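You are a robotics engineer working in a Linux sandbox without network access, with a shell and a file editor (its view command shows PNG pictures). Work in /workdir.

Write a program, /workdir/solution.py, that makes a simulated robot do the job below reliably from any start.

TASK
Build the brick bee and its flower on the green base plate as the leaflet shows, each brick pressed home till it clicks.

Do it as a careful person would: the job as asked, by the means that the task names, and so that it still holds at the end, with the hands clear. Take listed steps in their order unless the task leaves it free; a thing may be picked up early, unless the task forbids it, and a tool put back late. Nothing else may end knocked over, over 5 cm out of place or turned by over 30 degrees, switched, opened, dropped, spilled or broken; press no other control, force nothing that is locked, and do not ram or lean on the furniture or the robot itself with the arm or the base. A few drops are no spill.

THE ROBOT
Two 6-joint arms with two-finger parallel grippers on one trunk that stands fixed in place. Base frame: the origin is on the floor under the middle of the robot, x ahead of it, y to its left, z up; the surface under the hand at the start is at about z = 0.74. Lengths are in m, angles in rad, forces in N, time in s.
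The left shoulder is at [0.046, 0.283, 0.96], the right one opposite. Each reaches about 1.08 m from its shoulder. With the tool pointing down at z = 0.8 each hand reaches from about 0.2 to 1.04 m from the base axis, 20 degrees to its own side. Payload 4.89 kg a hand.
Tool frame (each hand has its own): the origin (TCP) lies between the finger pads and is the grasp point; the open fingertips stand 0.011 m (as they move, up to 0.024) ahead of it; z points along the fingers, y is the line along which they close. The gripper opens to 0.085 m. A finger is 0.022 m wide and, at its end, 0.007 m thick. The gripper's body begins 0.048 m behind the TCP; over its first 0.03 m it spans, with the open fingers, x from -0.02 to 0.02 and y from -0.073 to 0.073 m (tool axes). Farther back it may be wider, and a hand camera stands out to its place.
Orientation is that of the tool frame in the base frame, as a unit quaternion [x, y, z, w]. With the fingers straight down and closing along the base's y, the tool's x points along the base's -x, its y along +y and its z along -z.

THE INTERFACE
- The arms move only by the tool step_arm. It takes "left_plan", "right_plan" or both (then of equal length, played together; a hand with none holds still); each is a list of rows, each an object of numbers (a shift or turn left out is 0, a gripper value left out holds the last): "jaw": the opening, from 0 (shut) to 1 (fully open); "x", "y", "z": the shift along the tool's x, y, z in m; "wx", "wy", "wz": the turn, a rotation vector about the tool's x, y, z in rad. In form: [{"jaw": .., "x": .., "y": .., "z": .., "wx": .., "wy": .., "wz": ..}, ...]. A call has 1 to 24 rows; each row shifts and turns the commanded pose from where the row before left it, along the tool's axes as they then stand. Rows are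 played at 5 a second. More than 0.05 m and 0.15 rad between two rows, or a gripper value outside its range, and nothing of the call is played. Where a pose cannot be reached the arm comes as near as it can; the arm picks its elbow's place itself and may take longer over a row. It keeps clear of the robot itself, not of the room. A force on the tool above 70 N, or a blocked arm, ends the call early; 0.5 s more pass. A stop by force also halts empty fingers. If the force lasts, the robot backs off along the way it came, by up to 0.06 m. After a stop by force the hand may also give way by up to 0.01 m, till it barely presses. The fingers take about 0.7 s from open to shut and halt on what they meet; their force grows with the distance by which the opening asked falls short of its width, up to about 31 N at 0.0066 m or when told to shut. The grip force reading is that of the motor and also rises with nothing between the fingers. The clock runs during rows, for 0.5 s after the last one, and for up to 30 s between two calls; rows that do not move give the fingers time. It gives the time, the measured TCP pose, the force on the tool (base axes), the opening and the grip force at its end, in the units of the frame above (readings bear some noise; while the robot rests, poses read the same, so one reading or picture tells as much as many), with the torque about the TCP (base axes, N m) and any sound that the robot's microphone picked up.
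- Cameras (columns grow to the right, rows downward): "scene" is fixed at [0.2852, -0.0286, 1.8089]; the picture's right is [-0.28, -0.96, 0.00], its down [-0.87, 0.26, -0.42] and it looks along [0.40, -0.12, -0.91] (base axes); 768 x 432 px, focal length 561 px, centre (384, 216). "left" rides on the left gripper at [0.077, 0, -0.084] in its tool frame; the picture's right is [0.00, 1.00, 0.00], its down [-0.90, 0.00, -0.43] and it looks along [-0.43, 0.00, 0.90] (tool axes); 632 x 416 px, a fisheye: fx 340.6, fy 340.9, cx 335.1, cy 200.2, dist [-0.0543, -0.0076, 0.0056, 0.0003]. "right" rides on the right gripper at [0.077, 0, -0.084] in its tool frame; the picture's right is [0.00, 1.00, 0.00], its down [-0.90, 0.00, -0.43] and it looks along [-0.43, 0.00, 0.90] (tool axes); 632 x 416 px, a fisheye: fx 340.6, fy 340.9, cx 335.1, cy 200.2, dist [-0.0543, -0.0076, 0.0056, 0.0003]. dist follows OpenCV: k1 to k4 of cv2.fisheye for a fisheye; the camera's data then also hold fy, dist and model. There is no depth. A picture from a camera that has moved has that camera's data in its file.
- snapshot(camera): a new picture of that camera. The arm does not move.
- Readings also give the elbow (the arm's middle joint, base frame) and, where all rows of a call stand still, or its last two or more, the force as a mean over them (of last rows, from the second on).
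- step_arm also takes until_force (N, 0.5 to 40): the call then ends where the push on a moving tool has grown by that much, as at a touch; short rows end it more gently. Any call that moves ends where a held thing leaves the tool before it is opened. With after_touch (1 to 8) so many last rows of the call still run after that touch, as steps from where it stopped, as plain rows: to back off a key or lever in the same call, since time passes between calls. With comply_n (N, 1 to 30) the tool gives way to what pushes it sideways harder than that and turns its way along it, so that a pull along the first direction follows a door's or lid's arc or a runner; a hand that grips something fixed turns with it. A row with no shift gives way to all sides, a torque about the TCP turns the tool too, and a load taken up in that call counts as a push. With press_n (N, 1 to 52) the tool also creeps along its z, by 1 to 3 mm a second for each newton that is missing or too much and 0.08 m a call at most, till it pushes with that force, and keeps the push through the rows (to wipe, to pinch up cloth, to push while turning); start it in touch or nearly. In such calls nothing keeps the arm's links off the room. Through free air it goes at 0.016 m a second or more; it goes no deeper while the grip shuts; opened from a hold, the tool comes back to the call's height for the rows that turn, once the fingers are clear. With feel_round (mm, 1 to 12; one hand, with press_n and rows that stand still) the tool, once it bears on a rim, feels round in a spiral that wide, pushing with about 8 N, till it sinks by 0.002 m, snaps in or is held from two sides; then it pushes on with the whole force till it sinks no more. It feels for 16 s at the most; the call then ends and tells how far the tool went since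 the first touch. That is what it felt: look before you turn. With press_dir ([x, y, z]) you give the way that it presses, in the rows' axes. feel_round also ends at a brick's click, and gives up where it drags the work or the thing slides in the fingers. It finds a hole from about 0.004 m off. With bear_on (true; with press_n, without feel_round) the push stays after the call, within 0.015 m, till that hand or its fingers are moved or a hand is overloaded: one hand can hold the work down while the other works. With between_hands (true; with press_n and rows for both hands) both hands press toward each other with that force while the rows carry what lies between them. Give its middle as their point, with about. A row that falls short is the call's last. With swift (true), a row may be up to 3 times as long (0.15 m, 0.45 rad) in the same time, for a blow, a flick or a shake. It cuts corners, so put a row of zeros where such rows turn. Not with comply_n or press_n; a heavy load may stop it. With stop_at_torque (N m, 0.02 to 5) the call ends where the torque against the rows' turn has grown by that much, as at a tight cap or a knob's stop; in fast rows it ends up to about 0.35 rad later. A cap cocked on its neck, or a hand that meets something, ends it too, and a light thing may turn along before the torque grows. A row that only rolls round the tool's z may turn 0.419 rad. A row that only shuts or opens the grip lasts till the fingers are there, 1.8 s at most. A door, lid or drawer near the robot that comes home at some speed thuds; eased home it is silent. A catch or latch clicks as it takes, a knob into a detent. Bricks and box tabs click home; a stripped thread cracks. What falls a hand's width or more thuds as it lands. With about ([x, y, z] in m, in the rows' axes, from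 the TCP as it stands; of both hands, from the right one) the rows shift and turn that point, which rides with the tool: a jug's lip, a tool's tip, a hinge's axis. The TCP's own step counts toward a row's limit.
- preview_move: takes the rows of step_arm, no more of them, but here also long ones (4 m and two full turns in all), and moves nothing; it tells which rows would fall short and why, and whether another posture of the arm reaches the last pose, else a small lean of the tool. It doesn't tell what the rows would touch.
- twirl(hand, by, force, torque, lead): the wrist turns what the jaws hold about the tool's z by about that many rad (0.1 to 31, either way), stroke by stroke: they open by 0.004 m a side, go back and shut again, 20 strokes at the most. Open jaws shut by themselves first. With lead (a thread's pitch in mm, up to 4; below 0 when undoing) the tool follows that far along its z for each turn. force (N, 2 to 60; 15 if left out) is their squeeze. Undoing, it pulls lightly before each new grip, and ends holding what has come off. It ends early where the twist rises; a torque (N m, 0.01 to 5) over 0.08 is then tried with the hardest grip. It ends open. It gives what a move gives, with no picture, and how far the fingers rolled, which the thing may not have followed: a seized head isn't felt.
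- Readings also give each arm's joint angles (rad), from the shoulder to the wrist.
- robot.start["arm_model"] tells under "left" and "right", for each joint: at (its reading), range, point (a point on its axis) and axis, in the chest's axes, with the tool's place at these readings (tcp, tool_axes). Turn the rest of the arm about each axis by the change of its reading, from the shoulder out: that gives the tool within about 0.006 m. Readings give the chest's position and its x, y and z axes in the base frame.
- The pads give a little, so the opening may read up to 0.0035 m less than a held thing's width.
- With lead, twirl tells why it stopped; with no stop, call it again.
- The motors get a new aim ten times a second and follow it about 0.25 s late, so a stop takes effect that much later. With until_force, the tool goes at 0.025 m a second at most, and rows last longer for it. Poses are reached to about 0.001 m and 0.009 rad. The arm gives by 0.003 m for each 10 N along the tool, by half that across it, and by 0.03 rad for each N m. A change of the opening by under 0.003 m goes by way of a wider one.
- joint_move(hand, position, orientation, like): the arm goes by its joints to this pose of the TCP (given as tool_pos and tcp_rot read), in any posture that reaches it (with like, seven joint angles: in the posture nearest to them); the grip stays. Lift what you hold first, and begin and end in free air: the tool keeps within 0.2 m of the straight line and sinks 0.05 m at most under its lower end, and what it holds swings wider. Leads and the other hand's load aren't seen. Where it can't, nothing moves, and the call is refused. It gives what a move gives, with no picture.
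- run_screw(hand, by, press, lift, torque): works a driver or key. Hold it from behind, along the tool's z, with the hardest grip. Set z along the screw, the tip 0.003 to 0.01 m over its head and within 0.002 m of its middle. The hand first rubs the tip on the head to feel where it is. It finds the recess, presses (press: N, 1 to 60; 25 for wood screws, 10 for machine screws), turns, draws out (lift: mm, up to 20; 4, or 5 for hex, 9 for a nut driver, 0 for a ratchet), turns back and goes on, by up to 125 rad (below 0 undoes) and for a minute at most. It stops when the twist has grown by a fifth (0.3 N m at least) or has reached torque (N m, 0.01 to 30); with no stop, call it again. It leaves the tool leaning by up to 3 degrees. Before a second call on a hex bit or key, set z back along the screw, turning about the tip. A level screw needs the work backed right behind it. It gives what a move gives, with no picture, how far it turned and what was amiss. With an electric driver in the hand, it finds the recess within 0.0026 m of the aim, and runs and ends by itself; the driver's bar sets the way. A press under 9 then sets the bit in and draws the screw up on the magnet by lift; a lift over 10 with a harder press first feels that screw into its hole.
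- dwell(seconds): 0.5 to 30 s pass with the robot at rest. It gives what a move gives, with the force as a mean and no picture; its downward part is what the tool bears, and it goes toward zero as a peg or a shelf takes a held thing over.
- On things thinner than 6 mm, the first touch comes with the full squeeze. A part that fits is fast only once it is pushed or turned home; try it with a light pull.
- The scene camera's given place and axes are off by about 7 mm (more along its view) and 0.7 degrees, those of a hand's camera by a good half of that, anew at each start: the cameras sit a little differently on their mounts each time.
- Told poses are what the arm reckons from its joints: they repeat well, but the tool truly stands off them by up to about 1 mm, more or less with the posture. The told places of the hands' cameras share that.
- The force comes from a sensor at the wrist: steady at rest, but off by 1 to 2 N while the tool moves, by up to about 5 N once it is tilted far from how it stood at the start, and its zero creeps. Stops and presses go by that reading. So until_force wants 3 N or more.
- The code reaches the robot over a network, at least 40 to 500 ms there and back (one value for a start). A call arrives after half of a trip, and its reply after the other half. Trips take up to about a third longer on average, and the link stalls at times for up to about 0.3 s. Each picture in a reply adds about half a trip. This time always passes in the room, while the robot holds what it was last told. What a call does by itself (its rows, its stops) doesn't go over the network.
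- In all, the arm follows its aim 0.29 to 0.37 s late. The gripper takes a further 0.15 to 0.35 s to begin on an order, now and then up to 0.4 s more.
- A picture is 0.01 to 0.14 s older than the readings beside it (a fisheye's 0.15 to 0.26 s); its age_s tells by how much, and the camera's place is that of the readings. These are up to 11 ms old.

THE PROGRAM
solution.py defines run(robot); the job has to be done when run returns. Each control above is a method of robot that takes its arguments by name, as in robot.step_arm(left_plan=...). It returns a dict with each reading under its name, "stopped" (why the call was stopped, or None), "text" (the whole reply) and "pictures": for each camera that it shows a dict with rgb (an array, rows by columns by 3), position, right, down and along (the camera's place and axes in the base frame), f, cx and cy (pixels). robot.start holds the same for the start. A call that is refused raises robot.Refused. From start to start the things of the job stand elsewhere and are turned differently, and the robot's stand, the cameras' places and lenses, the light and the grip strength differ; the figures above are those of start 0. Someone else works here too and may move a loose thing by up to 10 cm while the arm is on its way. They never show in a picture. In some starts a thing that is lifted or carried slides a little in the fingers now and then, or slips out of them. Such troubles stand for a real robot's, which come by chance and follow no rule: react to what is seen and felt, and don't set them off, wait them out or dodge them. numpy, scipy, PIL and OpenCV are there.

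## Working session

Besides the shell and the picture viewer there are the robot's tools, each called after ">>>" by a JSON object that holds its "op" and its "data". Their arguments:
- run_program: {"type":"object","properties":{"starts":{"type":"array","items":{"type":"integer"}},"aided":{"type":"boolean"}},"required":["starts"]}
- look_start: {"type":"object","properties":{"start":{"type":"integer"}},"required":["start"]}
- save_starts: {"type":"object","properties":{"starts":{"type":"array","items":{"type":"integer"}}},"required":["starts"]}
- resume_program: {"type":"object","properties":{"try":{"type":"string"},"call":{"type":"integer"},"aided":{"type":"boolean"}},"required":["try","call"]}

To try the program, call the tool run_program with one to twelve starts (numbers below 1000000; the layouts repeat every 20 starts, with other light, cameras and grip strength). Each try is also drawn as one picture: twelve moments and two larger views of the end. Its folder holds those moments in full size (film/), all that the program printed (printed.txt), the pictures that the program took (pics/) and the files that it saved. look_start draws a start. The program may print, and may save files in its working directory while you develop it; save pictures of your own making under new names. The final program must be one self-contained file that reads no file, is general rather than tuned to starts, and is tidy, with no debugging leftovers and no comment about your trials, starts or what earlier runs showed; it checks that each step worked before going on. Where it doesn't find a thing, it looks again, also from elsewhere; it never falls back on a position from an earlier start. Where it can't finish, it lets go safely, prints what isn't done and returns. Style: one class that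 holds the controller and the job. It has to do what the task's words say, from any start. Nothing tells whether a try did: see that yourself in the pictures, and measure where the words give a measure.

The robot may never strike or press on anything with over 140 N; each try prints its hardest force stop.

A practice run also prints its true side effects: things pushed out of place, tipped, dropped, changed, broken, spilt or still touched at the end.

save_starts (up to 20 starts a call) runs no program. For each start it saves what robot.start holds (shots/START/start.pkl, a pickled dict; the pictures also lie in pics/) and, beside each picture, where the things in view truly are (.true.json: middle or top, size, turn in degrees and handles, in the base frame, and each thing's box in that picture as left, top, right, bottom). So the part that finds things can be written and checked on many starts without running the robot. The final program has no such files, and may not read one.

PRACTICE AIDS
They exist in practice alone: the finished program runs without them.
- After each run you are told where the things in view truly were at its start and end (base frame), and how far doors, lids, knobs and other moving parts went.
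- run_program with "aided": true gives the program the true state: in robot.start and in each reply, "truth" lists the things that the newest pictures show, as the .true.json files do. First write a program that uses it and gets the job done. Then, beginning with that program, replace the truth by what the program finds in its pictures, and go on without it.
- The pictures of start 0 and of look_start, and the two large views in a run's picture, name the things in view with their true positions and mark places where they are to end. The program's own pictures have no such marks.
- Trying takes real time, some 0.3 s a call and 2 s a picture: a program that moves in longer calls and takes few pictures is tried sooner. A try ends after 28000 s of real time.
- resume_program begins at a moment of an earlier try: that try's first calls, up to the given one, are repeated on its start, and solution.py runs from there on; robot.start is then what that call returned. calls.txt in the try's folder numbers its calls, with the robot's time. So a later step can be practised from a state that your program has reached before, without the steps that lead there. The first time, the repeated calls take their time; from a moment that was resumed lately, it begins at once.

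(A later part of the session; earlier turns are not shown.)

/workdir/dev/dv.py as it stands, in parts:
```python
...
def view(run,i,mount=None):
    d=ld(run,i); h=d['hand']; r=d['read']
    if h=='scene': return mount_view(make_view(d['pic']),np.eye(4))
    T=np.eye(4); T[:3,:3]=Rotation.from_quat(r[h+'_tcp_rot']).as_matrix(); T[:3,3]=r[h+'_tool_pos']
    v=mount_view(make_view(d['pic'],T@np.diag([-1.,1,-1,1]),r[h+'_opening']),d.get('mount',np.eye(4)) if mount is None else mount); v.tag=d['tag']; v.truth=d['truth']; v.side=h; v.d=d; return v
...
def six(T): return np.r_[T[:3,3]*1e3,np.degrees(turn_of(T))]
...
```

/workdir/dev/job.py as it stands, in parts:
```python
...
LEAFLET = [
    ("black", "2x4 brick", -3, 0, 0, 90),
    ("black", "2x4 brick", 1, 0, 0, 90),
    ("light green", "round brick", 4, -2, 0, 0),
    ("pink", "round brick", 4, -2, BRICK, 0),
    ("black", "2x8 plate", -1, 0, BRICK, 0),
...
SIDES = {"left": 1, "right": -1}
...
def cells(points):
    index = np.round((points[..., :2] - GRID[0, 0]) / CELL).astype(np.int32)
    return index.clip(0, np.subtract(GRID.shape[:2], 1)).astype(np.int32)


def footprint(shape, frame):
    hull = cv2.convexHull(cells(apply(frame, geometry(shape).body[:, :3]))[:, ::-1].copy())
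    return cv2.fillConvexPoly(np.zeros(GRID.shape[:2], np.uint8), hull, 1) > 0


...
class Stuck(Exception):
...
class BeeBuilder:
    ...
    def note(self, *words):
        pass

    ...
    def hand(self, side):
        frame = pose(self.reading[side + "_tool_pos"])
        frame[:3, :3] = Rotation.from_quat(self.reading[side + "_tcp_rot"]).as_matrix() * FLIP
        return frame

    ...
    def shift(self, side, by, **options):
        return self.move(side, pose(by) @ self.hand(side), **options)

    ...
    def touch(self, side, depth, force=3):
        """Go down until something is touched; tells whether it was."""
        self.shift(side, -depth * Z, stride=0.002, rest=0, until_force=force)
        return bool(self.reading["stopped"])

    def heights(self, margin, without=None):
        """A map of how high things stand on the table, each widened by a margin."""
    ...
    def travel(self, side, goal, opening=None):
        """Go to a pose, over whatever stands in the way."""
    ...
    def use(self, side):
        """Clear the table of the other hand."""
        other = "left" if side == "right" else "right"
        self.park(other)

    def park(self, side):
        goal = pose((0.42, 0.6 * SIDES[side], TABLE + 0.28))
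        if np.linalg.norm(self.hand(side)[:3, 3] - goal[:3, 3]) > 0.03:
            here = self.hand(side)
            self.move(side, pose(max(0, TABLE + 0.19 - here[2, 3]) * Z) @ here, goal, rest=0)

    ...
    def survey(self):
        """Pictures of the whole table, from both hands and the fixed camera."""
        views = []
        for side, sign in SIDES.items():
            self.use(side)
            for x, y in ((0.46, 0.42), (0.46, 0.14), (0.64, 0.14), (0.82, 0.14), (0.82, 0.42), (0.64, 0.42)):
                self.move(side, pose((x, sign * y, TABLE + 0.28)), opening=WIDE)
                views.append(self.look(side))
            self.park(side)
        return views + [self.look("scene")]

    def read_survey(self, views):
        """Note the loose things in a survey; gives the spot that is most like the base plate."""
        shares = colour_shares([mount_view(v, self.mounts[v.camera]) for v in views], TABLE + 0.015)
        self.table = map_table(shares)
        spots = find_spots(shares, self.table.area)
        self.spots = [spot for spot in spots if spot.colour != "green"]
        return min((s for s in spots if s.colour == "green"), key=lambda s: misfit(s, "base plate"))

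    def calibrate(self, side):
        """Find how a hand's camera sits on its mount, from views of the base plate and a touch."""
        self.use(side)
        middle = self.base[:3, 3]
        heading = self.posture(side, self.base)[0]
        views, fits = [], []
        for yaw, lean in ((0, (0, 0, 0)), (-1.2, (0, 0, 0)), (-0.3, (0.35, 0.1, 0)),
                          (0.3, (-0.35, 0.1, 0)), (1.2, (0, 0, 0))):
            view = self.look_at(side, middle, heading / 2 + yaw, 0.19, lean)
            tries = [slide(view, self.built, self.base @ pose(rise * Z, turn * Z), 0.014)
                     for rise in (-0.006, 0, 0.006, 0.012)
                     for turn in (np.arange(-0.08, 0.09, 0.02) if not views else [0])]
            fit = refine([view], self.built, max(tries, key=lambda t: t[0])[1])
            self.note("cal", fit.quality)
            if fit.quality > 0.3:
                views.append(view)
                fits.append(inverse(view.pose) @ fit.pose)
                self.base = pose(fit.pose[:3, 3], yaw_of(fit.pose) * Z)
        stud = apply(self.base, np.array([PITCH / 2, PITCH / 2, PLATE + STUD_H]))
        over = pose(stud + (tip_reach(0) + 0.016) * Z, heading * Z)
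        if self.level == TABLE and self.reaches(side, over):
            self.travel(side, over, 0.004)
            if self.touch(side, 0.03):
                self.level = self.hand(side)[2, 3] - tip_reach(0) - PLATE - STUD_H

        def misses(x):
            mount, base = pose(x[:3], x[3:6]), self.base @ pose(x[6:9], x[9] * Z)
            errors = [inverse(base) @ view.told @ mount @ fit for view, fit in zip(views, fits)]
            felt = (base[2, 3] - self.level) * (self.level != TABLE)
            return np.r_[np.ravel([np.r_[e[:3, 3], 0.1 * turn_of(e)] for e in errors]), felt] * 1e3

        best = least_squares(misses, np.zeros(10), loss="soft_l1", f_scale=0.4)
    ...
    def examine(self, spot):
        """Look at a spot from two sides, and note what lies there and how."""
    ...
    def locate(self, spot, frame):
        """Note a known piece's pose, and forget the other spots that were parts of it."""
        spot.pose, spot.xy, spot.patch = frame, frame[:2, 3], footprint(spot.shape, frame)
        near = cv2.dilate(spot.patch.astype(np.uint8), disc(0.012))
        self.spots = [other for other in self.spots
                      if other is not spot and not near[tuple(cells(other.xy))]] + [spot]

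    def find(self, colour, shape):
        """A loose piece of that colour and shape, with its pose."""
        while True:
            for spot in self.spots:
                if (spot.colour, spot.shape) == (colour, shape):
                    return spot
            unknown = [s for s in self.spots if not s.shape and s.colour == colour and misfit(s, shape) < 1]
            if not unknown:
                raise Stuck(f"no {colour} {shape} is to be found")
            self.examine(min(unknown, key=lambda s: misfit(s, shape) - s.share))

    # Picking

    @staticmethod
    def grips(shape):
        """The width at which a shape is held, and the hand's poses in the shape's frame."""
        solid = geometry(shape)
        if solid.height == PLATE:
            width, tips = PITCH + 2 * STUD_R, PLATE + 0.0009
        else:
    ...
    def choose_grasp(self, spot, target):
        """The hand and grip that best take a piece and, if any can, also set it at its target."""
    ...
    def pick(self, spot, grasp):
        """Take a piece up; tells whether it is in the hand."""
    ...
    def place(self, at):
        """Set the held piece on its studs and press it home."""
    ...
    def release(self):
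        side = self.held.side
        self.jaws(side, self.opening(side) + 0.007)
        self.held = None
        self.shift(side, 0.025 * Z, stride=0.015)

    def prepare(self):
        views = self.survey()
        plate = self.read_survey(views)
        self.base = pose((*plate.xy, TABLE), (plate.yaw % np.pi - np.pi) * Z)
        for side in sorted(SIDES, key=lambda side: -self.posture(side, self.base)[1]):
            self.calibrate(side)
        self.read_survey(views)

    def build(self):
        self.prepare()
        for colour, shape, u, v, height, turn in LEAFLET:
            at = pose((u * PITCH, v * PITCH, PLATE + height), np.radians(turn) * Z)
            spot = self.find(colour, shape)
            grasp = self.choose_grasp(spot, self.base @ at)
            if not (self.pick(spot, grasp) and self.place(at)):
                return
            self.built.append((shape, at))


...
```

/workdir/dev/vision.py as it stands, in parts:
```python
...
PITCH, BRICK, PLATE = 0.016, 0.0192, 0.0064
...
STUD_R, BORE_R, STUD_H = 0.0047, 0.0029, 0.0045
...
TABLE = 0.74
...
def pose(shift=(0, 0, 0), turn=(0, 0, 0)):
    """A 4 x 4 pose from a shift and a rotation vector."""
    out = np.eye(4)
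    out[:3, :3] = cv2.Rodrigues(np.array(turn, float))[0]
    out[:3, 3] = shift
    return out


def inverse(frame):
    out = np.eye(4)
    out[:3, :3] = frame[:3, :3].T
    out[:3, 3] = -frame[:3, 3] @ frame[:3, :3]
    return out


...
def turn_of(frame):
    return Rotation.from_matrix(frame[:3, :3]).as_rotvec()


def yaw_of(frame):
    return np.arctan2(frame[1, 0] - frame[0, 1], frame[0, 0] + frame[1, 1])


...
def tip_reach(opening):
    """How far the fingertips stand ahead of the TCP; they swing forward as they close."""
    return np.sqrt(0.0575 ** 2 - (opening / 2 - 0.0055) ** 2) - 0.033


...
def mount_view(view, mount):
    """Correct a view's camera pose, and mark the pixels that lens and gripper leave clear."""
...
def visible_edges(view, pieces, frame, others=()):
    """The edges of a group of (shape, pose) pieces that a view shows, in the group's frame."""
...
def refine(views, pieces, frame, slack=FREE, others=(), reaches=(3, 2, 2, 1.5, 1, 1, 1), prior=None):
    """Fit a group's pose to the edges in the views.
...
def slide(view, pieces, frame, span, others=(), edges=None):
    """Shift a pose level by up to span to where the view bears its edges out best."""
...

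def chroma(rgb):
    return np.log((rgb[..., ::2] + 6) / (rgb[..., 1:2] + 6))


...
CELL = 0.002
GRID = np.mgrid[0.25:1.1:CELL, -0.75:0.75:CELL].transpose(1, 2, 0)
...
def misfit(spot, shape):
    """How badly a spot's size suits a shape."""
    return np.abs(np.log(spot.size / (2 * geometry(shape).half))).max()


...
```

```bash
cd /workdir; cat solution.py; cat dev/debug.py; cat dev/mk.sh; cat dev/sheet.py; cat dev/dv.py
```

```text
import sys; sys.path.insert(0,'/workdir/dev')
from debug import *
class Exp(Debug):
    def off(s,at): return inverse(s.base@at)@s.hand(s.held.side)@s.held.pose
    def seat(s,at):
        side=s.held.side; s.save()
        s.note('OFF before',s.off(at))
        s.touch(side,0.008); s.note('OFF touch',s.off(at))
        for f in (15,25,35,50):
            if f>25 and geometry(s.held.shape).height!=PLATE: break
            s.play(side,[{'z':0.}]*10,press_n=f); s.note('OFF',f,s.off(at),s.reading.get('heard'))
            if s.reading.get('heard'): break
        ok=s.reading.get('heard')
        v=s.look(side); s.check_held(v); s.sight_model(v); s.note('OFF seen',s.off(at))
        shape=s.held.shape
        s.release()
        if not ok:
            s.jaws(side,0.008); s.touch(side,0.03)
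            for f in (35,50):
                s.play(side,[{'z':0.}]*10,press_n=f); s.note('TIPS',f,(s.hand(side)[2,3]-tip_reach(0.008)-(s.base@at)[2,3]-geometry(shape).height-STUD_H)*1e3,s.reading.get('heard'))
                ok=s.reading.get('heard')
                if ok: break
            s.shift(side,0.02*Z)
        return ok
def run(robot): Exp(robot).build()
import os
os.environ['OPENBLAS_NUM_THREADS']='1'
import sys, pickle, time, traceback
import numpy as np, cv2
cv2.setNumThreads(1)
import bee
from bee import *
def fmt(w):
    if isinstance(w,np.ndarray):
        if w.shape==(4,4):
            y=yaw_of(w); return '<%.2f %.2f %.2f | %.1f %.1f %.1f>'%(*(w[:3,3]*1e3),*np.degrees(turn_of(w@pose(turn=-y*Z))[:2]),np.degrees(y))
        return '['+' '.join('%.2f'%x for x in w.ravel())+']'
    if isinstance(w,(float,np.floating)): return '%.4g'%w
    return str(w)
class Proxy:
    def __init__(s,robot,log):
        s.r=robot; s.start=robot.start; s.Refused=robot.Refused; s.log=log; s.n=0; s.pic=None
    def __getattr__(s,name):
        def f(**k):
            r=getattr(s.r,name)(**k); s.n+=1
            if name=='snapshot': s.pic=r
            else:
                h='left' if 'left_plan' in k or k.get('hand')=='left' else 'right'
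                o={a:b for a,b in k.items() if 'plan' not in a}
                ex={a[:60]:b for a,b in r.items() if not a.startswith(('left_','right_','chest','stopped')) and 'allow' not in a and a not in('t','text','pictures','truth')}
                print('   #%d t%.1f %s n%d'%(s.n,r['t'],h[0],len(k.get(h+'_plan',[]))),r[h+'_tool_pos'],'F',r[h+'_contact_force'],'o',r[h+'_opening'],o or '',(r['stopped'] or '')[:110],ex or '',file=s.log)
            return r
        return f
STATE=('arms','mounts','level','base','table','spots','built','held')
class Debug(BeeBuilder):
    def __init__(s,robot,state=None):
        s.log=open('log.txt','w',buffering=1); s.k=0
        if state:
            st=pickle.load(open(state,'rb')); s.measure_arm=lambda side: None
        super().__init__(Proxy(robot,s.log))
        if state:
            del s.measure_arm
            s.__dict__.update(st)
    def note(s,*w): print(*map(fmt,w),file=s.log)
    def save(s):
        pickle.dump({k:v for k,v in s.__dict__.items() if k not in('robot','log','k')},open('state%d.pkl'%s.robot.n,'wb')); s.note('STATE',s.robot.n,'cpu',time.process_time())
    def look(s,camera):
        v=super().look(camera); r=s.robot.pic
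        pickle.dump(dict(pic=r['pictures'][camera],hand=camera,tag='',truth=r.get('truth'),mount=s.mounts[camera],base=s.base,built=list(s.built),level=s.level,held=(s.held.shape,s.held.pose) if s.held else None,read={k:v for k,v in s.reading.items() if k not in('pictures','truth')}),open('snap%03d.pkl'%s.k,'wb'))
        s.note('   #%d snap'%s.robot.n,s.k); s.k+=1
        return v
#!/bin/bash
cd /workdir/dev; (cat vision.py; echo; echo; cat job.py) > bee.py
import cv2, numpy as np, pickle, sys, glob
def sheet(ims,fn,cols=3,gamma=1.0):
    ims=[np.asarray(i).clip(0,255).astype(np.uint8) for i in ims]
    while len(ims)%cols: ims.append(ims[0]*0)
    o=np.vstack([np.hstack(ims[k:k+cols]) for k in range(0,len(ims),cols)])
    if gamma!=1: o=(255*(o/255.)**gamma).astype(np.uint8)
    cv2.imwrite(fn,o[:,:,::-1] if o.ndim==3 else o)
def rundir(run):
    return glob.glob(f'/workdir/runs/{run:03d}_*')[0] if isinstance(run,int) else f'/workdir/runs/{run[0]:03d}_start{run[1]}'
def ld(run,i):
    return pickle.load(open(rundir(run)+f'/snap{i:03d}.pkl','rb'))
from sheet import *
import vision as V
from vision import *
import time
np.set_printoptions(precision=2,suppress=True,linewidth=170)
def view(run,i,mount=None):
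    d=ld(run,i); h=d['hand']; r=d['read']
    if h=='scene': return mount_view(make_view(d['pic']),np.eye(4))
    T=np.eye(4); T[:3,:3]=Rotation.from_quat(r[h+'_tcp_rot']).as_matrix(); T[:3,3]=r[h+'_tool_pos']
    v=mount_view(make_view(d['pic'],T@np.diag([-1.,1,-1,1]),r[h+'_opening']),d.get('mount',np.eye(4)) if mount is None else mount); v.tag=d['tag']; v.truth=d['truth']; v.side=h; v.d=d; return v
def draw(v,items,size=160,scale=3,centre=None,gamma=0.6):
    px=[project(v,moved(f,visible_edges(v,p,f,o))[:,:3]) for p,f,o in items]
    c=np.round(px[0].mean(0) if centre is None else centre)
    M=np.array([[scale,0,-(c[0]-size/2)*scale],[0,scale,-(c[1]-size/2)*scale]],float)
    im=cv2.warpAffine(v.rgb,M,(int(size*scale),)*2,flags=cv2.INTER_CUBIC).clip(0,255)
    im=(255*(im/255)**gamma).astype(np.uint8)
    for k,P in enumerate(px):
        for q in P@M[:,:2].T+M[:,2]:
            cv2.circle(im,(int(q[0]*16),int(q[1]*16)),10,[(255,0,0),(0,255,255)][k%2],-1,cv2.LINE_AA,4)
    return im
def six(T): return np.r_[T[:3,3]*1e3,np.degrees(turn_of(T))]
I=np.eye(4)

COL={'yellow':(255,200,0),'black':(0,0,255),'white':(255,255,255),'brown':(255,60,20),'pink':(255,100,255),'light green':(150,255,0),'green':(0,255,160)}
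def spotmap(v,spots):
    P=np.dstack([GRID,np.full(GRID.shape[:2],0.755)])
    im=sample(v.rgb,project(v,P)).astype(np.uint8)
    for s in spots:
        c=(s.xy-GRID[0,0])/CELL
        b=cv2.boxPoints(((c[0],c[1]),tuple(s.size/CELL),np.degrees(s.yaw)))[:,::-1]
        cv2.polylines(im,[b.round().astype(np.int32)],True,COL[s.colour],1)
    return im[::-1,::-1]
```

```bash
cd /workdir; cat runs/010_start2/log.txt | cut -c1-220 | head -150; ls runs/010_start2 | head -80
```

```text
   #1 t2.0 r n6 [0.4194, -0.5999, 1.0202] F [0.0, -0.8, 0.0] o 0.0851   
   #2 t4.5 l n9 [0.4603, 0.4201, 1.0197] F [-0.3, -0.1, 0.3] o 0.0851   
   #3 snap 0
   #4 t7.3 l n9 [0.4591, 0.14, 1.0194] F [-0.4, 0.4, -0.1] o 0.0851   
   #5 snap 1
   #6 t9.7 l n7 [0.6397, 0.141, 1.0205] F [-0.1, 0.7, 0.1] o 0.0851   
   #7 snap 2
   #8 t12.1 l n7 [0.8204, 0.1397, 1.0198] F [-0.4, 0.1, -0.2] o 0.0851   
   #9 snap 3
   #10 t14.8 l n9 [0.8197, 0.4194, 1.0199] F [-0.1, -0.3, 0.4] o 0.0851   
   #11 snap 4
   #12 t17.0 l n6 [0.64, 0.4201, 1.0196] F [0.0, -0.4, -0.1] o 0.0851   
   #13 snap 5
   #14 t19.6 l n8 [0.4205, 0.5998, 1.0197] F [-0.2, 0.3, -0.1] o 0.0851   
   #15 t21.7 r n7 [0.4598, -0.4204, 1.0199] F [-0.3, -0.8, 0.0] o 0.0851   
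   #16 snap 6
   #17 t24.5 r n9 [0.46, -0.14, 1.0203] F [0.4, -1.4, 0.2] o 0.0851   
   #18 snap 7
   #19 t26.9 r n7 [0.6401, -0.1405, 1.0191] F [0.0, -1.1, -0.4] o 0.0851   
   #20 snap 8
   #21 t29.1 r n6 [0.8199, -0.1399, 1.0199] F [0.2, -0.1, -0.8] o 0.0851   
   #22 snap 9
   #23 t31.9 r n9 [0.8199, -0.4199, 1.0204] F [0.3, -0.4, -0.1] o 0.0851   
   #24 snap 10
   #25 t34.1 r n6 [0.6397, -0.42, 1.0197] F [0.2, -0.2, 0.8] o 0.0851   
   #26 snap 11
   #27 t36.7 r n8 [0.4195, -0.5993, 1.0195] F [-0.6, -0.2, -0.3] o 0.0851   
   #28 snap 12
   #29 t42.0 r n15 [0.6253, -0.1161, 0.8255] F [0.4, -0.8, 0.0] o 0.0851   
   #30 snap 13
cal 0.4253
   #31 t45.5 r n11 [0.6278, -0.1104, 0.827] F [0.2, -0.8, 0.4] o 0.0851   
   #32 snap 14
cal 0.5024
   #33 t48.6 r n10 [0.6291, -0.1449, 0.822] F [-0.7, -1.0, 0.0] o 0.0851   
   #34 snap 15
cal 0.3634
   #35 t52.0 r n11 [0.6203, -0.0855, 0.8213] F [0.3, -0.6, 0.7] o 0.0851   
   #36 snap 16
cal 0.7485
   #37 t55.0 r n10 [0.6289, -0.1192, 0.8268] F [-0.5, -0.7, -0.2] o 0.0851   
   #38 snap 17
cal 0.4517
   #39 t58.1 r n10 [0.6402, -0.1108, 0.7883] F [0.1, -1.2, 0.5] o 0.0049   
   #40 t59.7 r n16 [0.6399, -0.1108, 0.7836] F [0.1, -1.8, 0.8] o 0.0 {'until_force': 3} stopped in row 5 (right hand): the force on the tool changed by as much as was asked; the commanded pose now l 
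mount right [-0.82 -3.16 -13.94 -2.15 5.07 -14.30] residual 1.218 -0.09488 level 0.7485 <630.09 -110.56 748.37 | 0.0 0.0 -87.8>
   #41 t63.9 r n17 [0.4165, -0.5987, 1.0185] F [0.5, -1.0, 0.6] o 0.0038   
   #42 t68.5 l n19 [0.6247, -0.1091, 0.8354] F [-0.3, 0.8, 0.2] o 0.0851   
   #43 snap 18
cal 0.7009
   #44 t72.2 l n11 [0.6304, -0.1062, 0.8353] F [-0.3, 0.1, 0.3] o 0.0851   
   #45 snap 19
cal 0.729
   #46 t75.3 l n10 [0.6158, -0.1372, 0.8305] F [0.1, -0.4, 0.7] o 0.0851   
   #47 snap 20
cal 0.7737
   #48 t78.6 l n11 [0.6336, -0.0806, 0.8298] F [0.0, 1.4, -0.6] o 0.0851   
   #49 snap 21
cal 0.7898
   #50 t81.7 l n10 [0.6277, -0.1135, 0.8351] F [0.4, 1.0, 0.0] o 0.0851   
   #51 snap 22
cal 0.7759
mount left [3.94 4.08 4.26 0.86 -1.41 -7.33] residual 0.3824 0.03354 level 0.7485 <628.41 -109.19 748.50 | 0.0 0.0 -88.3>
   #52 t85.3 l n6 [0.474, -0.1843, 0.8185] F [0.2, 0.6, -0.5] o 0.0851   
   #53 snap 23
   #54 t88.3 l n10 [0.4748, -0.1922, 0.8193] F [-0.4, 1.1, 0.0] o 0.0851   
   #55 snap 24
examine black [78.10 35.31] -> black 2x4 brick 0.7144 481.8 <464.51 -186.68 748.11 | 0.2 -0.5 93.7> [('2x6 plate', 193)]
   #56 t93.1 l n9 [0.464, -0.1868, 0.8056] F [0.1, 0.5, 0.1] o 0.0416   
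   #57 snap 25
pick left True [np.int64(0), np.int64(0)] q 0.7273 moved <0.38 -0.02 -0.31 | -0.1 -0.2 -0.1>
   #58 t95.3 l n6 [0.4641, -0.1869, 0.7814] F [0.1, 0.6, 0.1] o 0.0413   
   #59 t96.7 l n3 [0.464, -0.1872, 0.7795] F [-0.2, 1.0, 0.2] o 0.0413   
   #60 t98.0 l n1 [0.464, -0.1872, 0.7795] F [-0.3, 0.6, 0.2] o 0.0315   
gripped 0.0315 0.0317 <-0.07 0.39 -31.71 | 0.1 -0.1 -0.1>
   #61 t99.6 l n4 [0.4641, -0.1869, 0.8143] F [-0.2, 0.7, -0.2] o 0.0315   
   #62 snap 26
held q 0.6668 <0.63 0.14 0.04 | 0.1 -0.1 -0.1> free 0.675 <0.70 0.42 0.05 | 1.0 -0.3 0.1>
   #63 t103.4 l n14 [0.6269, -0.0622, 0.8159] F [0.0, 0.2, -0.3] o 0.0315   
   #64 snap 27
held q 0.7287 <0.20 0.22 0.46 | 0.1 -0.3 0.1> free 0.7566 <0.14 0.65 0.80 | 1.3 -0.9 0.2>
model q 0.8124 <0.38 0.24 0.20 | 0.0 -0.0 -0.0>
   #65 t105.4 l n5 [0.6267, -0.0614, 0.794] F [0.0, 0.6, 0.1] o 0.0315   
   #66 snap 28
held q 0.7321 <-0.13 0.21 -0.08 | 0.1 -0.2 0.0> free 0.7472 <-0.03 0.60 -0.09 | 1.1 -0.5 0.2>
model q 0.8344 <-0.40 0.03 -0.21 | 0.0 0.0 0.0>
   #67 t107.1 l n3 [0.6268, -0.0614, 0.7928] F [-0.3, 0.6, 0.4] o 0.0315   
STATE 67 cpu 9.07
OFF before <0.08 0.24 6.63 | 0.2 -0.3 -0.2>
   #68 t108.7 l n5 [0.6268, -0.0614, 0.7888] F [-0.1, -0.1, 0.2] o 0.0315 {'until_force': 3} stopped in row 5 (left hand): the force on the tool changed by as much as was asked; the commanded pose now li 
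OFF touch <0.08 0.24 2.63 | 0.2 -0.3 -0.1>
   #69 t111.4 l n10 [0.6271, -0.0616, 0.7883] F [-2.5, 2.6, 13.8] o 0.0315 {'press_n': 15}  
OFF 15 <0.37 0.03 2.13 | 0.2 -0.3 -0.2> None
   #70 t114.2 l n10 [0.6274, -0.0616, 0.7841] F [-6.4, 4.6, 23.9] o 0.0315 {'press_n': 25}  {'heard': 'click'}
OFF 25 <0.80 0.08 -2.07 | 0.3 -0.5 -0.2> click
   #71 snap 29
held q 0.7518 <0.24 0.19 0.88 | -0.0 -0.1 0.1> free 0.7629 <-0.04 0.18 1.41 | -0.2 -0.2 0.1>
model q 0.8245 <-0.22 0.09 -0.06 | 0.0 -0.0 0.1>
OFF seen <0.99 0.05 -1.12 | 0.3 -0.7 -0.1>
   #72 t116.2 l n1 [0.6275, -0.0615, 0.7841] F [0.0, 0.6, -0.3] o 0.0385   
   #73 t117.8 l n4 [0.6269, -0.0617, 0.7976] F [-0.1, 0.4, -0.4] o 0.0388   
   #74 t120.2 l n8 [0.6774, 0.1584, 0.8179] F [0.1, 0.2, 0.1] o 0.0851   
   #75 snap 30
   #76 t123.2 l n10 [0.6785, 0.1503, 0.8185] F [-0.1, 0.3, 0.1] o 0.0851   
   #77 snap 31
examine black [47.62 40.46] -> black 2x2 brick 0.7373 307.5 <670.08 152.30 748.27 | 0.3 -0.6 67.0> [('2x4 brick', 205)]
   #78 t131.1 l n15 [0.4208, 0.6001, 1.0214] F [-0.2, 0.3, 0.0] o 0.0851   
   #79 t134.2 r n10 [0.6933, -0.4934, 0.818] F [-0.1, -0.4, -0.4] o 0.0851   
   #80 snap 32
   #81 t137.2 r n10 [0.6933, -0.4851, 0.8187] F [-0.2, -1.1, 0.2] o 0.0851   
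   #82 snap 33
examine black [45.27 43.60] -> black 2x2 brick 0.6483 248.6 <681.72 -487.35 750.48 | 0.2 -0.7 42.1> [('2x4 brick', 155)]
   #83 t143.3 r n10 [0.4204, -0.5993, 1.0202] F [0.0, -0.7, -0.2] o 0.0851   
   #84 t147.3 l n16 [0.7789, 0.1414, 0.8203] F [0.3, 0.4, -0.2] o 0.0851   
   #85 snap 34
   #86 t150.3 l n10 [0.777, 0.1487, 0.8188] F [0.1, 0.4, 0.0] o 0.0851   
   #87 snap 35
examine black [74.00 48.00] -> black 2x4 brick 0.7552 530.4 <768.22 142.11 748.09 | 0.1 -0.7 -4.0> [('2x2 brick', 197)]
   #88 t157.2 l n7 [0.7682, 0.1426, 0.8058] F [-0.1, 0.3, 0.2] o 0.0413   
   #89 snap 36
pick left True [np.int64(4), np.int64(22)] q 0.7529 moved <-0.13 0.40 -0.24 | -0.0 -0.0 -0.1>
   #90 t159.4 l n6 [0.7673, 0.1424, 0.7813] F [0.5, 0.3, 0.5] o 0.0413   
   #91 t160.7 l n3 [0.7673, 0.1423, 0.7794] F [0.2, 0.4, 0.3] o 0.0413   
   #92 t162.3 l n1 [0.7673, 0.1424, 0.7794] F [0.1, 0.4, 0.1] o 0.0315   
gripped 0.0315 0.0317 <0.37 0.09 -31.56 | -0.1 0.1 -0.2>
   #93 t163.9 l n4 [0.7673, 0.1423, 0.8145] F [0.2, 0.3, -0.1] o 0.0315   
   #94 snap 37
held q 0.7465 <0.31 0.77 0.15 | 0.1 0.0 -0.0> free 0.7491 <0.24 0.94 0.27 | 0.5 0.0 0.1>
   #95 t167.1 l n11 [0.6286, -0.1253, 0.8156] F [0.0, 0.6, 0.1] o 0.0315   
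   #96 snap 38
held q 0.7525 <-0.14 -0.34 -0.10 | 0.1 0.0 -0.0> free 0.7521 <-0.14 -0.23 -0.11 | 0.4 0.0 0.0>
model q 0.7712 <-1.55 0.86 -0.10 | -0.0 0.0 0.0>
   #97 t169.1 l n5 [0.629, -0.124, 0.7932] F [-0.3, 0.9, 0.0] o 0.0315   
   #98 snap 39
held q 0.7543 <-0.06 0.11 0.16 | 0.0 -0.0 0.1> free 0.754 <-0.20 0.22 0.35 | 0.3 0.0 0.1>
model q 0.7739 <-0.03 -0.30 0.21 | 0.0 -0.0 -0.0>
STATE 98 cpu 21.82
OFF before <-0.26 -0.09 6.91 | 0.1 0.1 0.3>
   #99 t170.9 l n5 [0.6293, -0.1243, 0.7902] F [0.5, 0.3, 1.1] o 0.0315 {'until_force': 3} stopped in row 5 (left hand): the force on the tool changed by as much as was asked; the commanded pose now li 
OFF touch <0.03 -0.40 3.91 | 0.1 0.1 0.2>
   #100 t173.7 l n10 [0.6295, -0.1244, 0.7884] F [-0.7, 3.5, 13.7] o 0.0315 {'press_n': 15}  
OFF 15 <0.36 -0.51 2.11 | 0.1 -0.2 0.1> None
   #101 t176.5 l n10 [0.6297, -0.1244, 0.7855] F [-3.0, 5.1, 25.0] o 0.0315 {'press_n': 25}  {'heard': 'click'}
OFF 25 <0.56 -0.51 -0.79 | 0.1 -0.2 0.1> click
   #102 snap 40
held q 0.7608 <0.14 0.19 0.12 | 0.0 -0.2 0.0> free 0.7668 <0.26 0.19 0.13 | 0.0 -0.6 0.1>
model q 0.7916 <0.29 0.08 -0.06 | -0.0 -0.0 0.0>
OFF seen <0.60 -0.03 -0.60 | 0.1 -0.4 0.1>
   #103 t178.9 l n1 [0.6295, -0.1243, 0.7855] F [0.1, 0.6, 0.5] o 0.0388   
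   #104 t180.5 l n4 [0.6293, -0.1242, 0.7986] F [0.2, 0.7, -0.1] o 0.0388   
calls.txt
film
film.png
log.txt
pics
printed.txt
snap000.pkl
snap001.pkl
snap002.pkl
snap003.pkl
snap004.pkl
snap005.pkl
snap006.pkl
snap007.pkl
snap008.pkl
snap009.pkl
snap010.pkl
snap011.pkl
snap012.pkl
snap013.pkl
snap014.pkl
snap015.pkl
snap016.pkl
snap017.pkl
snap018.pkl
snap019.pkl
snap020.pkl
snap021.pkl
snap022.pkl
snap023.pkl
snap024.pkl
snap025.pkl
snap026.pkl
snap027.pkl
snap028.pkl
snap029.pkl
snap030.pkl
snap031.pkl
snap032.pkl
snap033.pkl
snap034.pkl
snap035.pkl
snap036.pkl
snap037.pkl
snap038.pkl
snap039.pkl
snap040.pkl
snap041.pkl
snap042.pkl
solution.py
state67.pkl
state98.pkl
```

```bash
cd /workdir/dev; cat > t5.py <<'EOF'
from dv import *
built=[("base plate",I)]
for idx in (range(13,18),range(18,23)):
    views=[view(10,i,I) for i in idx]
    base=views[0].d['base']; fits=[]
    for k,v in enumerate(views):
        t=time.time()
        edges=visible_edges(v,built,base)
        tries=[slide(v,built,base@pose(r*Z,a*Z),0.02,edges=edges) for r in np.arange(-0.018,0.03,0.003) for a in (np.arange(-0.08,0.09,0.016) if k==0 else (-0.016,0,0.016))]
        tries.sort(key=lambda t:-t[0])
        fs=[refine([v],built,f) for _,f in tries[:3]]
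        f=max(fs,key=lambda f:f.merit)
        print([round(t_[0]) for t_ in tries[:4]],[round(g.quality,2) for g in fs],six(f.pose),f.spread*1e3,round(time.time()-t,2))
        fits.append(inverse(v.pose)@f.pose); base=pose(f.pose[:3,3],yaw_of(f.pose)*Z)
    for level in (None,0.749):
        def misses(x):
            mount, b = pose(x[:3], x[3:6]), base @ pose(x[6:9], x[9] * Z)
            errors = [inverse(b) @ view.told @ mount @ fit for view, fit in zip(views, fits)]
            felt = (b[2, 3] - level) if level else 0
            return np.r_[np.ravel([np.r_[e[:3, 3], 0.1 * turn_of(e)] for e in errors]), felt] * 1e3
        best = least_squares(misses, np.zeros(10), loss="soft_l1", f_scale=0.4)
        print(best.x[:6]*1e3,best.fun.std(),six(base@pose(best.x[6:9],best.x[9]*Z))); print(best.fun[:-1].reshape(-1,6))
EOF
python3 t5.py; cat ../shots/2/pics/000_scene.true.json | head -c 600
```

```text
[1316, 1299, 1208, 1206] [np.float64(0.62), np.float64(0.43), np.float64(0.59)] [ 637.75 -110.61  738.52   -1.04   -0.95  -89.18] [0.03 0.06 0.1  2.35 1.87 0.84] 1.61
[1165, 1163, 1087, 1077] [np.float64(0.59), np.float64(0.73), np.float64(0.46)] [ 632.6  -117.71  740.16    0.26   -0.27  -88.73] [0.04 0.04 0.09 1.95 1.41 0.55] 0.66
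[1271, 1220, 1186, 1152] [np.float64(0.47), np.float64(0.36), np.float64(0.69)] [ 636.68 -125.02  739.81    0.5    -0.04  -88.75] [0.04 0.06 0.11 1.85 1.67 0.72] 0.6
[1299, 1223, 1165, 1155] [np.float64(0.65), np.float64(0.65), np.float64(0.65)] [ 637.31 -126.65  740.08    0.28   -0.18  -88.83] [0.04 0.06 0.1  1.88 1.78 0.8 ] 0.65
[1074, 1065, 1062, 1057] [np.float64(0.66), np.float64(0.38), np.float64(0.66)] [ 631.7  -119.32  740.09    0.27   -0.12  -88.83] [0.06 0.03 0.11 2.04 1.56 0.58] 0.62
[ 0.69 -1.6  -9.33  2.33 -0.02  0.73] 3.351523460620176 [ 631.08 -124.79  747.51    0.      0.    -88.88]
[[-14.06   1.05  -1.46  -0.36  -2.21  -0.6 ]
 [-12.54  -0.51   0.18   0.5    0.2    0.19]
 [  1.46   0.22   0.13   0.38   0.57   0.25]
 [  1.04   0.14  -0.04   0.33   0.04  -0.06]
 [  0.04  -1.39   0.15   0.35  -0.06   0.03]]
[  0.59  -0.95 -10.7    2.3    0.02   0.53] 3.3409722382122014 [ 631.06 -124.78  748.97    0.      0.    -88.87]
[[-13.95   1.07  -1.41  -0.36  -2.22  -0.6 ]
 [-12.49  -0.57   0.23   0.5    0.2    0.19]
 [  2.1    0.27   0.05   0.38   0.56   0.24]
 [  0.59   0.12  -0.06   0.33   0.04  -0.06]
 [  0.08  -1.28   0.2    0.35  -0.06   0.03]]
[1331, 1295, 1249, 1219] [np.float64(0.75), np.float64(0.59), np.float64(0.4)] [ 621.77 -110.93  751.26    0.57    0.35  -88.55] [0.04 0.06 0.12 1.93 1.76 0.68] 1.82
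[1249, 1242, 1201, 1198] [np.float64(0.73), np.float64(0.66), np.float64(0.35)] [ 624.34 -103.96  750.85    0.16    0.06  -88.64] [0.05 0.03 0.1  2.   1.42 0.5 ] 0.53
[1352, 1336, 1189, 1185] [np.float64(0.77), np.float64(0.77), np.float64(0.75)] [ 621.84 -109.86  749.77    0.4     0.1   -88.62] [0.02 0.04 0.07 1.64 1.31 0.59] 0.65
[1463, 1419, 1361, 1290] [np.float64(0.79), np.float64(0.79), np.float64(0.79)] [ 623.49 -112.05  752.32    0.24   -0.1   -88.68] [0.04 0.04 0.08 1.59 1.31 0.52] 0.54
[1315, 1306, 1263, 1247] [np.float64(0.78), np.float64(0.78), np.float64(0.78)] [ 628.04 -115.63  750.3     0.44    0.17  -88.65] [0.03 0.03 0.07 1.73 1.3  0.51] 0.72
[ 4.03  4.24  4.22  1.38 -1.54 -7.12] 0.2521206144218718 [ 628.45 -109.13  748.66    0.      0.    -88.3 ]
[[-0.23 -0.4   0.55 -0.01  0.65  0.13]
 [-0.04  0.03  0.14 -0.35  0.36 -0.02]
 [ 0.15  0.15 -0.09  0.18  0.19  0.06]
 [ 0.17  0.12 -0.08  0.04 -0.23 -0.12]
 [-0.06 -0.   -0.42  0.57  0.29 -0.05]]
[ 4.03  4.34  3.96  1.38 -1.53 -7.14] 0.25427142648275347 [ 628.43 -109.12  748.94    0.      0.    -88.3 ]
[[-0.23 -0.41  0.54 -0.01  0.65  0.13]
 [-0.06  0.04  0.13 -0.35  0.36 -0.02]
 [ 0.24  0.12 -0.11  0.18  0.19  0.06]
 [ 0.08  0.14 -0.11  0.04 -0.23 -0.12]
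 [-0.03 -0.   -0.43  0.57  0.29 -0.05]]
{"time_s": 0.0, "things": [{"name": "green base plate", "centre": [0.629, -0.11, 0.754], "size": [0.16, 0.096, 0.011], "yaw": -89.0, "tilt": 0, "foot_top_z": [0.749, 0.76], "box": [355, 164, 426, 214]}, {"name": "black two-by-four brick", "centre": [0.464, -0.188, 0.761], "size": [0.064, 0.032, 0.023], "yaw": -87.0, "tilt": 0, "foot_top_z": [0.749, 0.772], "box": [393, 252, 422, 270]}, {"name": "black two-by-four brick", "centre": [0.768, 0.141, 0.761], "size": [0.064, 0.032, 0.023], "yaw": 176.0, "tilt": 0, "foot_top_z": [0.749, 0.772], "box": [293, 99, 315, 128]}, {"name": "light green round
```

```bash
cd /workdir/dev; python3 - <<'EOF'
s=open('vision.py').read()
s=s.replace('''def chroma(rgb):''','''def search(view, pieces, frames, span, keep=3, **options):
    """The best fit in a view, from the most promising of several rough poses."""
    edges = visible_edges(view, pieces, frames[len(frames) // 2], options.get("others", ()))
    tries = sorted((slide(view, pieces, frame, span, edges=edges) for frame in frames), key=lambda t: -t[0])
    return max((refine([view], pieces, frame, **options) for _, frame in tries[:keep]),
               key=lambda fit: fit.merit)


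def count_studs(view, pieces, fit, **options):
    """Move a fit of the model by whole studs for as long as that betters it."""
    while True:
        best = max((refine([view], pieces, fit.pose @ pose(PITCH * way), reaches=(1.5, 1), **options)
                    for way in (X, -X, Y, -Y)), key=lambda other: other.merit)
        if best.merit < fit.merit + 5:
            return fit
        fit = best


def chroma(rgb):''')
open('vision.py','w').write(s)
EOF
cat > t5.py <<'EOF'
from dv import *
built=[("base plate",I)]
for idx in (range(13,18),range(18,23)):
    views=[view(10,i,I) for i in idx]
    base=views[0].d['base']; fits=[]
    for k,v in enumerate(views):
        t=time.time()
        f=search(v,built,[base@pose(r*Z,a*Z) for r in (np.arange(-0.018,0.03,0.002) if k==0 else np.arange(-0.008,0.009,0.002)) for a in (np.arange(-0.08,0.09,0.016) if k==0 else (-0.012,0,0.012))],0.012)
        q0=f.quality
        f=count_studs(v,built,f); q1=f.quality
        f=search(v,built,[pose(f.pose[:3,3]+r*Z,yaw_of(f.pose)*Z) for r in np.arange(-0.003,0.0031,0.001)],0.003)
        print(np.array([q0,q1,f.quality]),six(f.pose),round(time.time()-t,2))
        fits.append(inverse(v.pose)@f.pose); base=pose(f.pose[:3,3],yaw_of(f.pose)*Z)
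    for level in (0.749,0.749):
        def misses(x):
            mount, b = pose(x[:3], x[3:6]), base @ pose(x[6:9], x[9] * Z)
            errors = [inverse(b) @ view.told @ mount @ fit for view, fit in zip(views, fits)]
            felt = (b[2, 3] - level) if level else 0
            return np.r_[np.ravel([np.r_[e[:3, 3], 0.1 * turn_of(e)] for e in errors]), felt] * 1e3
        best = least_squares(misses, np.zeros(10), loss="soft_l1", f_scale=0.4)
        base=base@pose(best.x[6:9],best.x[9]*Z); mount=pose(best.x[:3],best.x[3:6])
        print(best.x[:6]*1e3,best.fun.std(),six(base)); print(best.fun[:-1].reshape(-1,6))
        fs=[refine([mount_view(v,mount)],built,base) for v in views]; print([round(f.quality,2) for f in fs])
        fits=[inverse(v.pose)@f.pose for v,f in zip(views,fs)]
EOF
python3 t5.py
```

```text
[0.77 0.77 0.77] [ 637.16 -110.21  740.56    0.52   -0.09  -88.75] 2.45
[0.73 0.73 0.73] [ 632.6  -117.71  740.18    0.23   -0.3   -88.74] 0.81
[0.47 0.47 0.75] [ 636.35 -109.02  739.83    0.41   -0.08  -88.77] 0.66
[0.75 0.75 0.75] [ 636.93 -110.6   740.2     0.42   -0.07  -88.77] 0.69
[0.65 0.65 0.75] [ 631.35 -103.27  740.17    0.36    0.03  -88.8 ] 0.66
[  0.74  -2.32 -11.24   5.27  -1.67  -3.02] 0.15808039982872255 [ 629.15 -110.66  748.94    0.      0.    -88.65]
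[[ 0.17  0.18  0.28  0.19  0.13  0.02]
 [ 0.01 -0.02 -0.07  0.09  0.24  0.04]
 [-0.06 -0.12 -0.1   0.1   0.19  0.19]
 [-0.27  0.   -0.02  0.14 -0.09 -0.18]
 [ 0.13 -0.03 -0.11  0.5  -0.15 -0.06]]
[np.float64(0.78), np.float64(0.73), np.float64(0.76), np.float64(0.76), np.float64(0.75)]
[  0.79  -2.3  -11.23   5.39  -1.95  -2.94] 0.15837182267513508 [ 629.15 -110.66  748.94    0.      0.    -88.66]
[[ 0.17  0.18  0.27  0.18  0.13  0.02]
 [ 0.01 -0.02 -0.07  0.09  0.23  0.03]
 [-0.07 -0.11 -0.11  0.11  0.22  0.19]
 [-0.28 -0.01 -0.    0.16 -0.1  -0.19]
 [ 0.13 -0.03 -0.11  0.49 -0.16 -0.05]]
[np.float64(0.78), np.float64(0.73), np.float64(0.76), np.float64(0.76), np.float64(0.75)]
[0.77 0.77 0.77] [ 622.09 -111.18  750.46    0.38   -0.07  -88.61] 2.54
[0.71 0.71 0.73] [ 624.38 -104.16  750.47    0.1    -0.07  -88.65] 0.67
[0.77 0.77 0.77] [ 621.84 -109.86  749.77    0.4     0.1   -88.62] 0.82
[0.79 0.79 0.79] [ 623.48 -112.05  752.37    0.24   -0.13  -88.67] 0.66
[0.78 0.78 0.78] [ 628.04 -115.63  750.29    0.44    0.18  -88.65] 0.68
[ 3.87  4.6   3.75  2.72 -0.88 -6.35] 0.15073358408355747 [ 628.41 -109.21  748.93    0.      0.    -88.33]
[[-0.05 -0.17 -0.05  0.14  0.09  0.05]
 [-0.03  0.06 -0.04 -0.18  0.28 -0.01]
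 [ 0.19  0.02  0.09  0.11  0.35  0.13]
 [-0.05  0.09  0.15 -0.04 -0.18 -0.15]
 [-0.03 -0.01 -0.23  0.39  0.25 -0.02]]
[np.float64(0.77), np.float64(0.73), np.float64(0.78), np.float64(0.79), np.float64(0.78)]
[ 3.88  4.59  3.74  2.64 -0.96 -6.23] 0.1541595705260155 [ 628.41 -109.21  748.93    0.      0.    -88.34]
[[-0.05 -0.17 -0.06  0.13  0.11  0.05]
 [-0.03  0.06 -0.04 -0.18  0.27 -0.02]
 [ 0.19  0.02  0.08  0.11  0.35  0.13]
 [-0.06  0.09  0.15 -0.04 -0.18 -0.15]
 [-0.03 -0.01 -0.23  0.44  0.24 -0.02]]
[np.float64(0.77), np.float64(0.73), np.float64(0.78), np.float64(0.79), np.float64(0.78)]
```

```bash
cd /workdir/dev; python3 - <<'EOF'
s=open('vision.py').read()
s=s.replace('''def chroma(rgb):''','''def find_model(view, pieces, rough, rise, turn):
    """Fit the model in a view, from a pose whose height and heading may be off by so much."""
    frames = [rough @ pose(z * Z, yaw * Z)
              for z in np.arange(-rise, rise + 1e-4, 0.002) for yaw in np.arange(-turn, turn + 1e-4, 0.015)]
    at = count_studs(view, pieces, search(view, pieces, frames, 0.012)).pose
    frames = [pose(at[:3, 3] + z * Z, yaw_of(at) * Z) for z in np.linspace(-0.003, 0.003, 7)]
    return count_studs(view, pieces, search(view, pieces, frames, 0.003))


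def chroma(rgb):''')
open('vision.py','w').write(s)

s=open('job.py').read()
a=s.index('            tries = [slide(view, self.built, self.base @ pose(rise'); b=s.index('            self.note("cal"')
s=s[:a]+'''            fit = find_model(view, self.built, self.base, *((0.008, 0.015) if views else (0.026, 0.09)))
'''+s[b:]
s=s.replace('if fit.quality > 0.3:\n                views.append','if fit.quality > 0.4:\n                views.append')
s=s.replace("self.level = self.hand(side)[2, 3] - tip_reach(0) - PLATE - STUD_H","self.level = self.hand(side)[2, 3] - tip_reach(0) - PLATE - STUD_H + 0.0004")
s=s.replace("self.base = pose((*plate.xy, TABLE), (plate.yaw % np.pi - np.pi) * Z)","self.base = pose((*plate.xy, TABLE + 0.006), (plate.yaw % np.pi - np.pi) * Z)")
a=s.index('    def find(self, colour, shape):'); b=s.index('    # Picking')
s=s[:a]+'''    def resurvey(self):
        known = [spot for spot in self.spots if spot.shape]
        self.read_survey(self.survey())
        model = footprint("base plate", self.base)
        self.spots = [spot for spot in self.spots if not model[tuple(cells(spot.xy))]]
        for spot in known:
            if any(s.colour == spot.colour and np.linalg.norm(s.xy - spot.xy) < 0.01 for s in self.spots):
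                self.locate(spot, spot.pose)

    def find(self, colour, shape):
        """A loose piece of that colour and shape, with its pose."""
        surveys = 0
        while True:
            for spot in self.spots:
                if (spot.colour, spot.shape) == (colour, shape):
                    return spot
            unknown = [s for s in self.spots if not s.shape and s.colour == colour and misfit(s, shape) < 1]
            if unknown:
                self.examine(min(unknown, key=lambda s: misfit(s, shape) - s.share))
            elif surveys < 1:
                surveys += 1
                self.resurvey()
            else:
                raise Stuck(f"no {colour} {shape} is to be found")

'''+s[b:]
a=s.index('    def build(self):')
s=s[:a]+'''    def set_down(self):
        """Put the held piece on a free place on the mat that both hands reach."""
        held, side = self.held, self.held.side
        room = cv2.distanceTransform((self.table.mat & (self.heights(0.002) <= TABLE)).astype(np.uint8), cv2.DIST_L2, 5) * CELL
        far = np.max([np.linalg.norm(GRID - (0.06, 0.42 * s), axis=2) for s in (1, -1)], axis=0)
        score = np.minimum(room, 0.08) - 0.02 * np.linalg.norm(GRID - self.hand(side)[:2, 3], axis=2) - (far > 0.88)
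        xy = GRID[np.unravel_index(score.argmax(), score.shape)]
        goal = pose((*xy, self.level), yaw_of(held.pose) * Z) @ inverse(held.pose)
        self.travel(side, pose(0.008 * Z) @ goal)
        self.touch(side, 0.012)
        frame = self.hand(side) @ held.pose
        self.release()
        self.locate(held.spot, frame)

    def build(self):
        if self.base is None:
            self.prepare()
        for colour, shape, u, v, height, turn in LEAFLET[len(self.built) - 1:]:
            at = pose((u * PITCH, v * PITCH, PLATE + height), np.radians(turn) * Z)
            self.note("=====", len(self.built), colour, shape)
            for attempt in range(4):
                spot = self.find(colour, shape)
                grasp = self.choose_grasp(spot, self.base @ at)
                if not self.pick(spot, grasp):
                    self.note("PICK FAILED")
                    self.held = None
                    spot.shape = None
                    self.resurvey()
                elif not grasp.direct:
                    self.set_down()
                elif self.place(at):
                    break
                else:
                    return print("failed at", len(self.built), colour, shape)
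            else:
                return print("gave up at", len(self.built), colour, shape)
            self.built.append((shape, at))
        print("done")
        for side in SIDES:
            self.park(side)


def run(robot):
    BeeBuilder(robot).build()
'''
s=s.replace('''            self.use(side)
            for x, y in ((0.46''','''            self.use(side)
            self.shift(side, max(0, TABLE + 0.2 - self.hand(side)[2, 3]) * Z, rest=0)
            for x, y in ((0.46''')
open('job.py','w').write(s)
EOF
./mk.sh; python3 -c "import bee"
```

```text
(no output)
```

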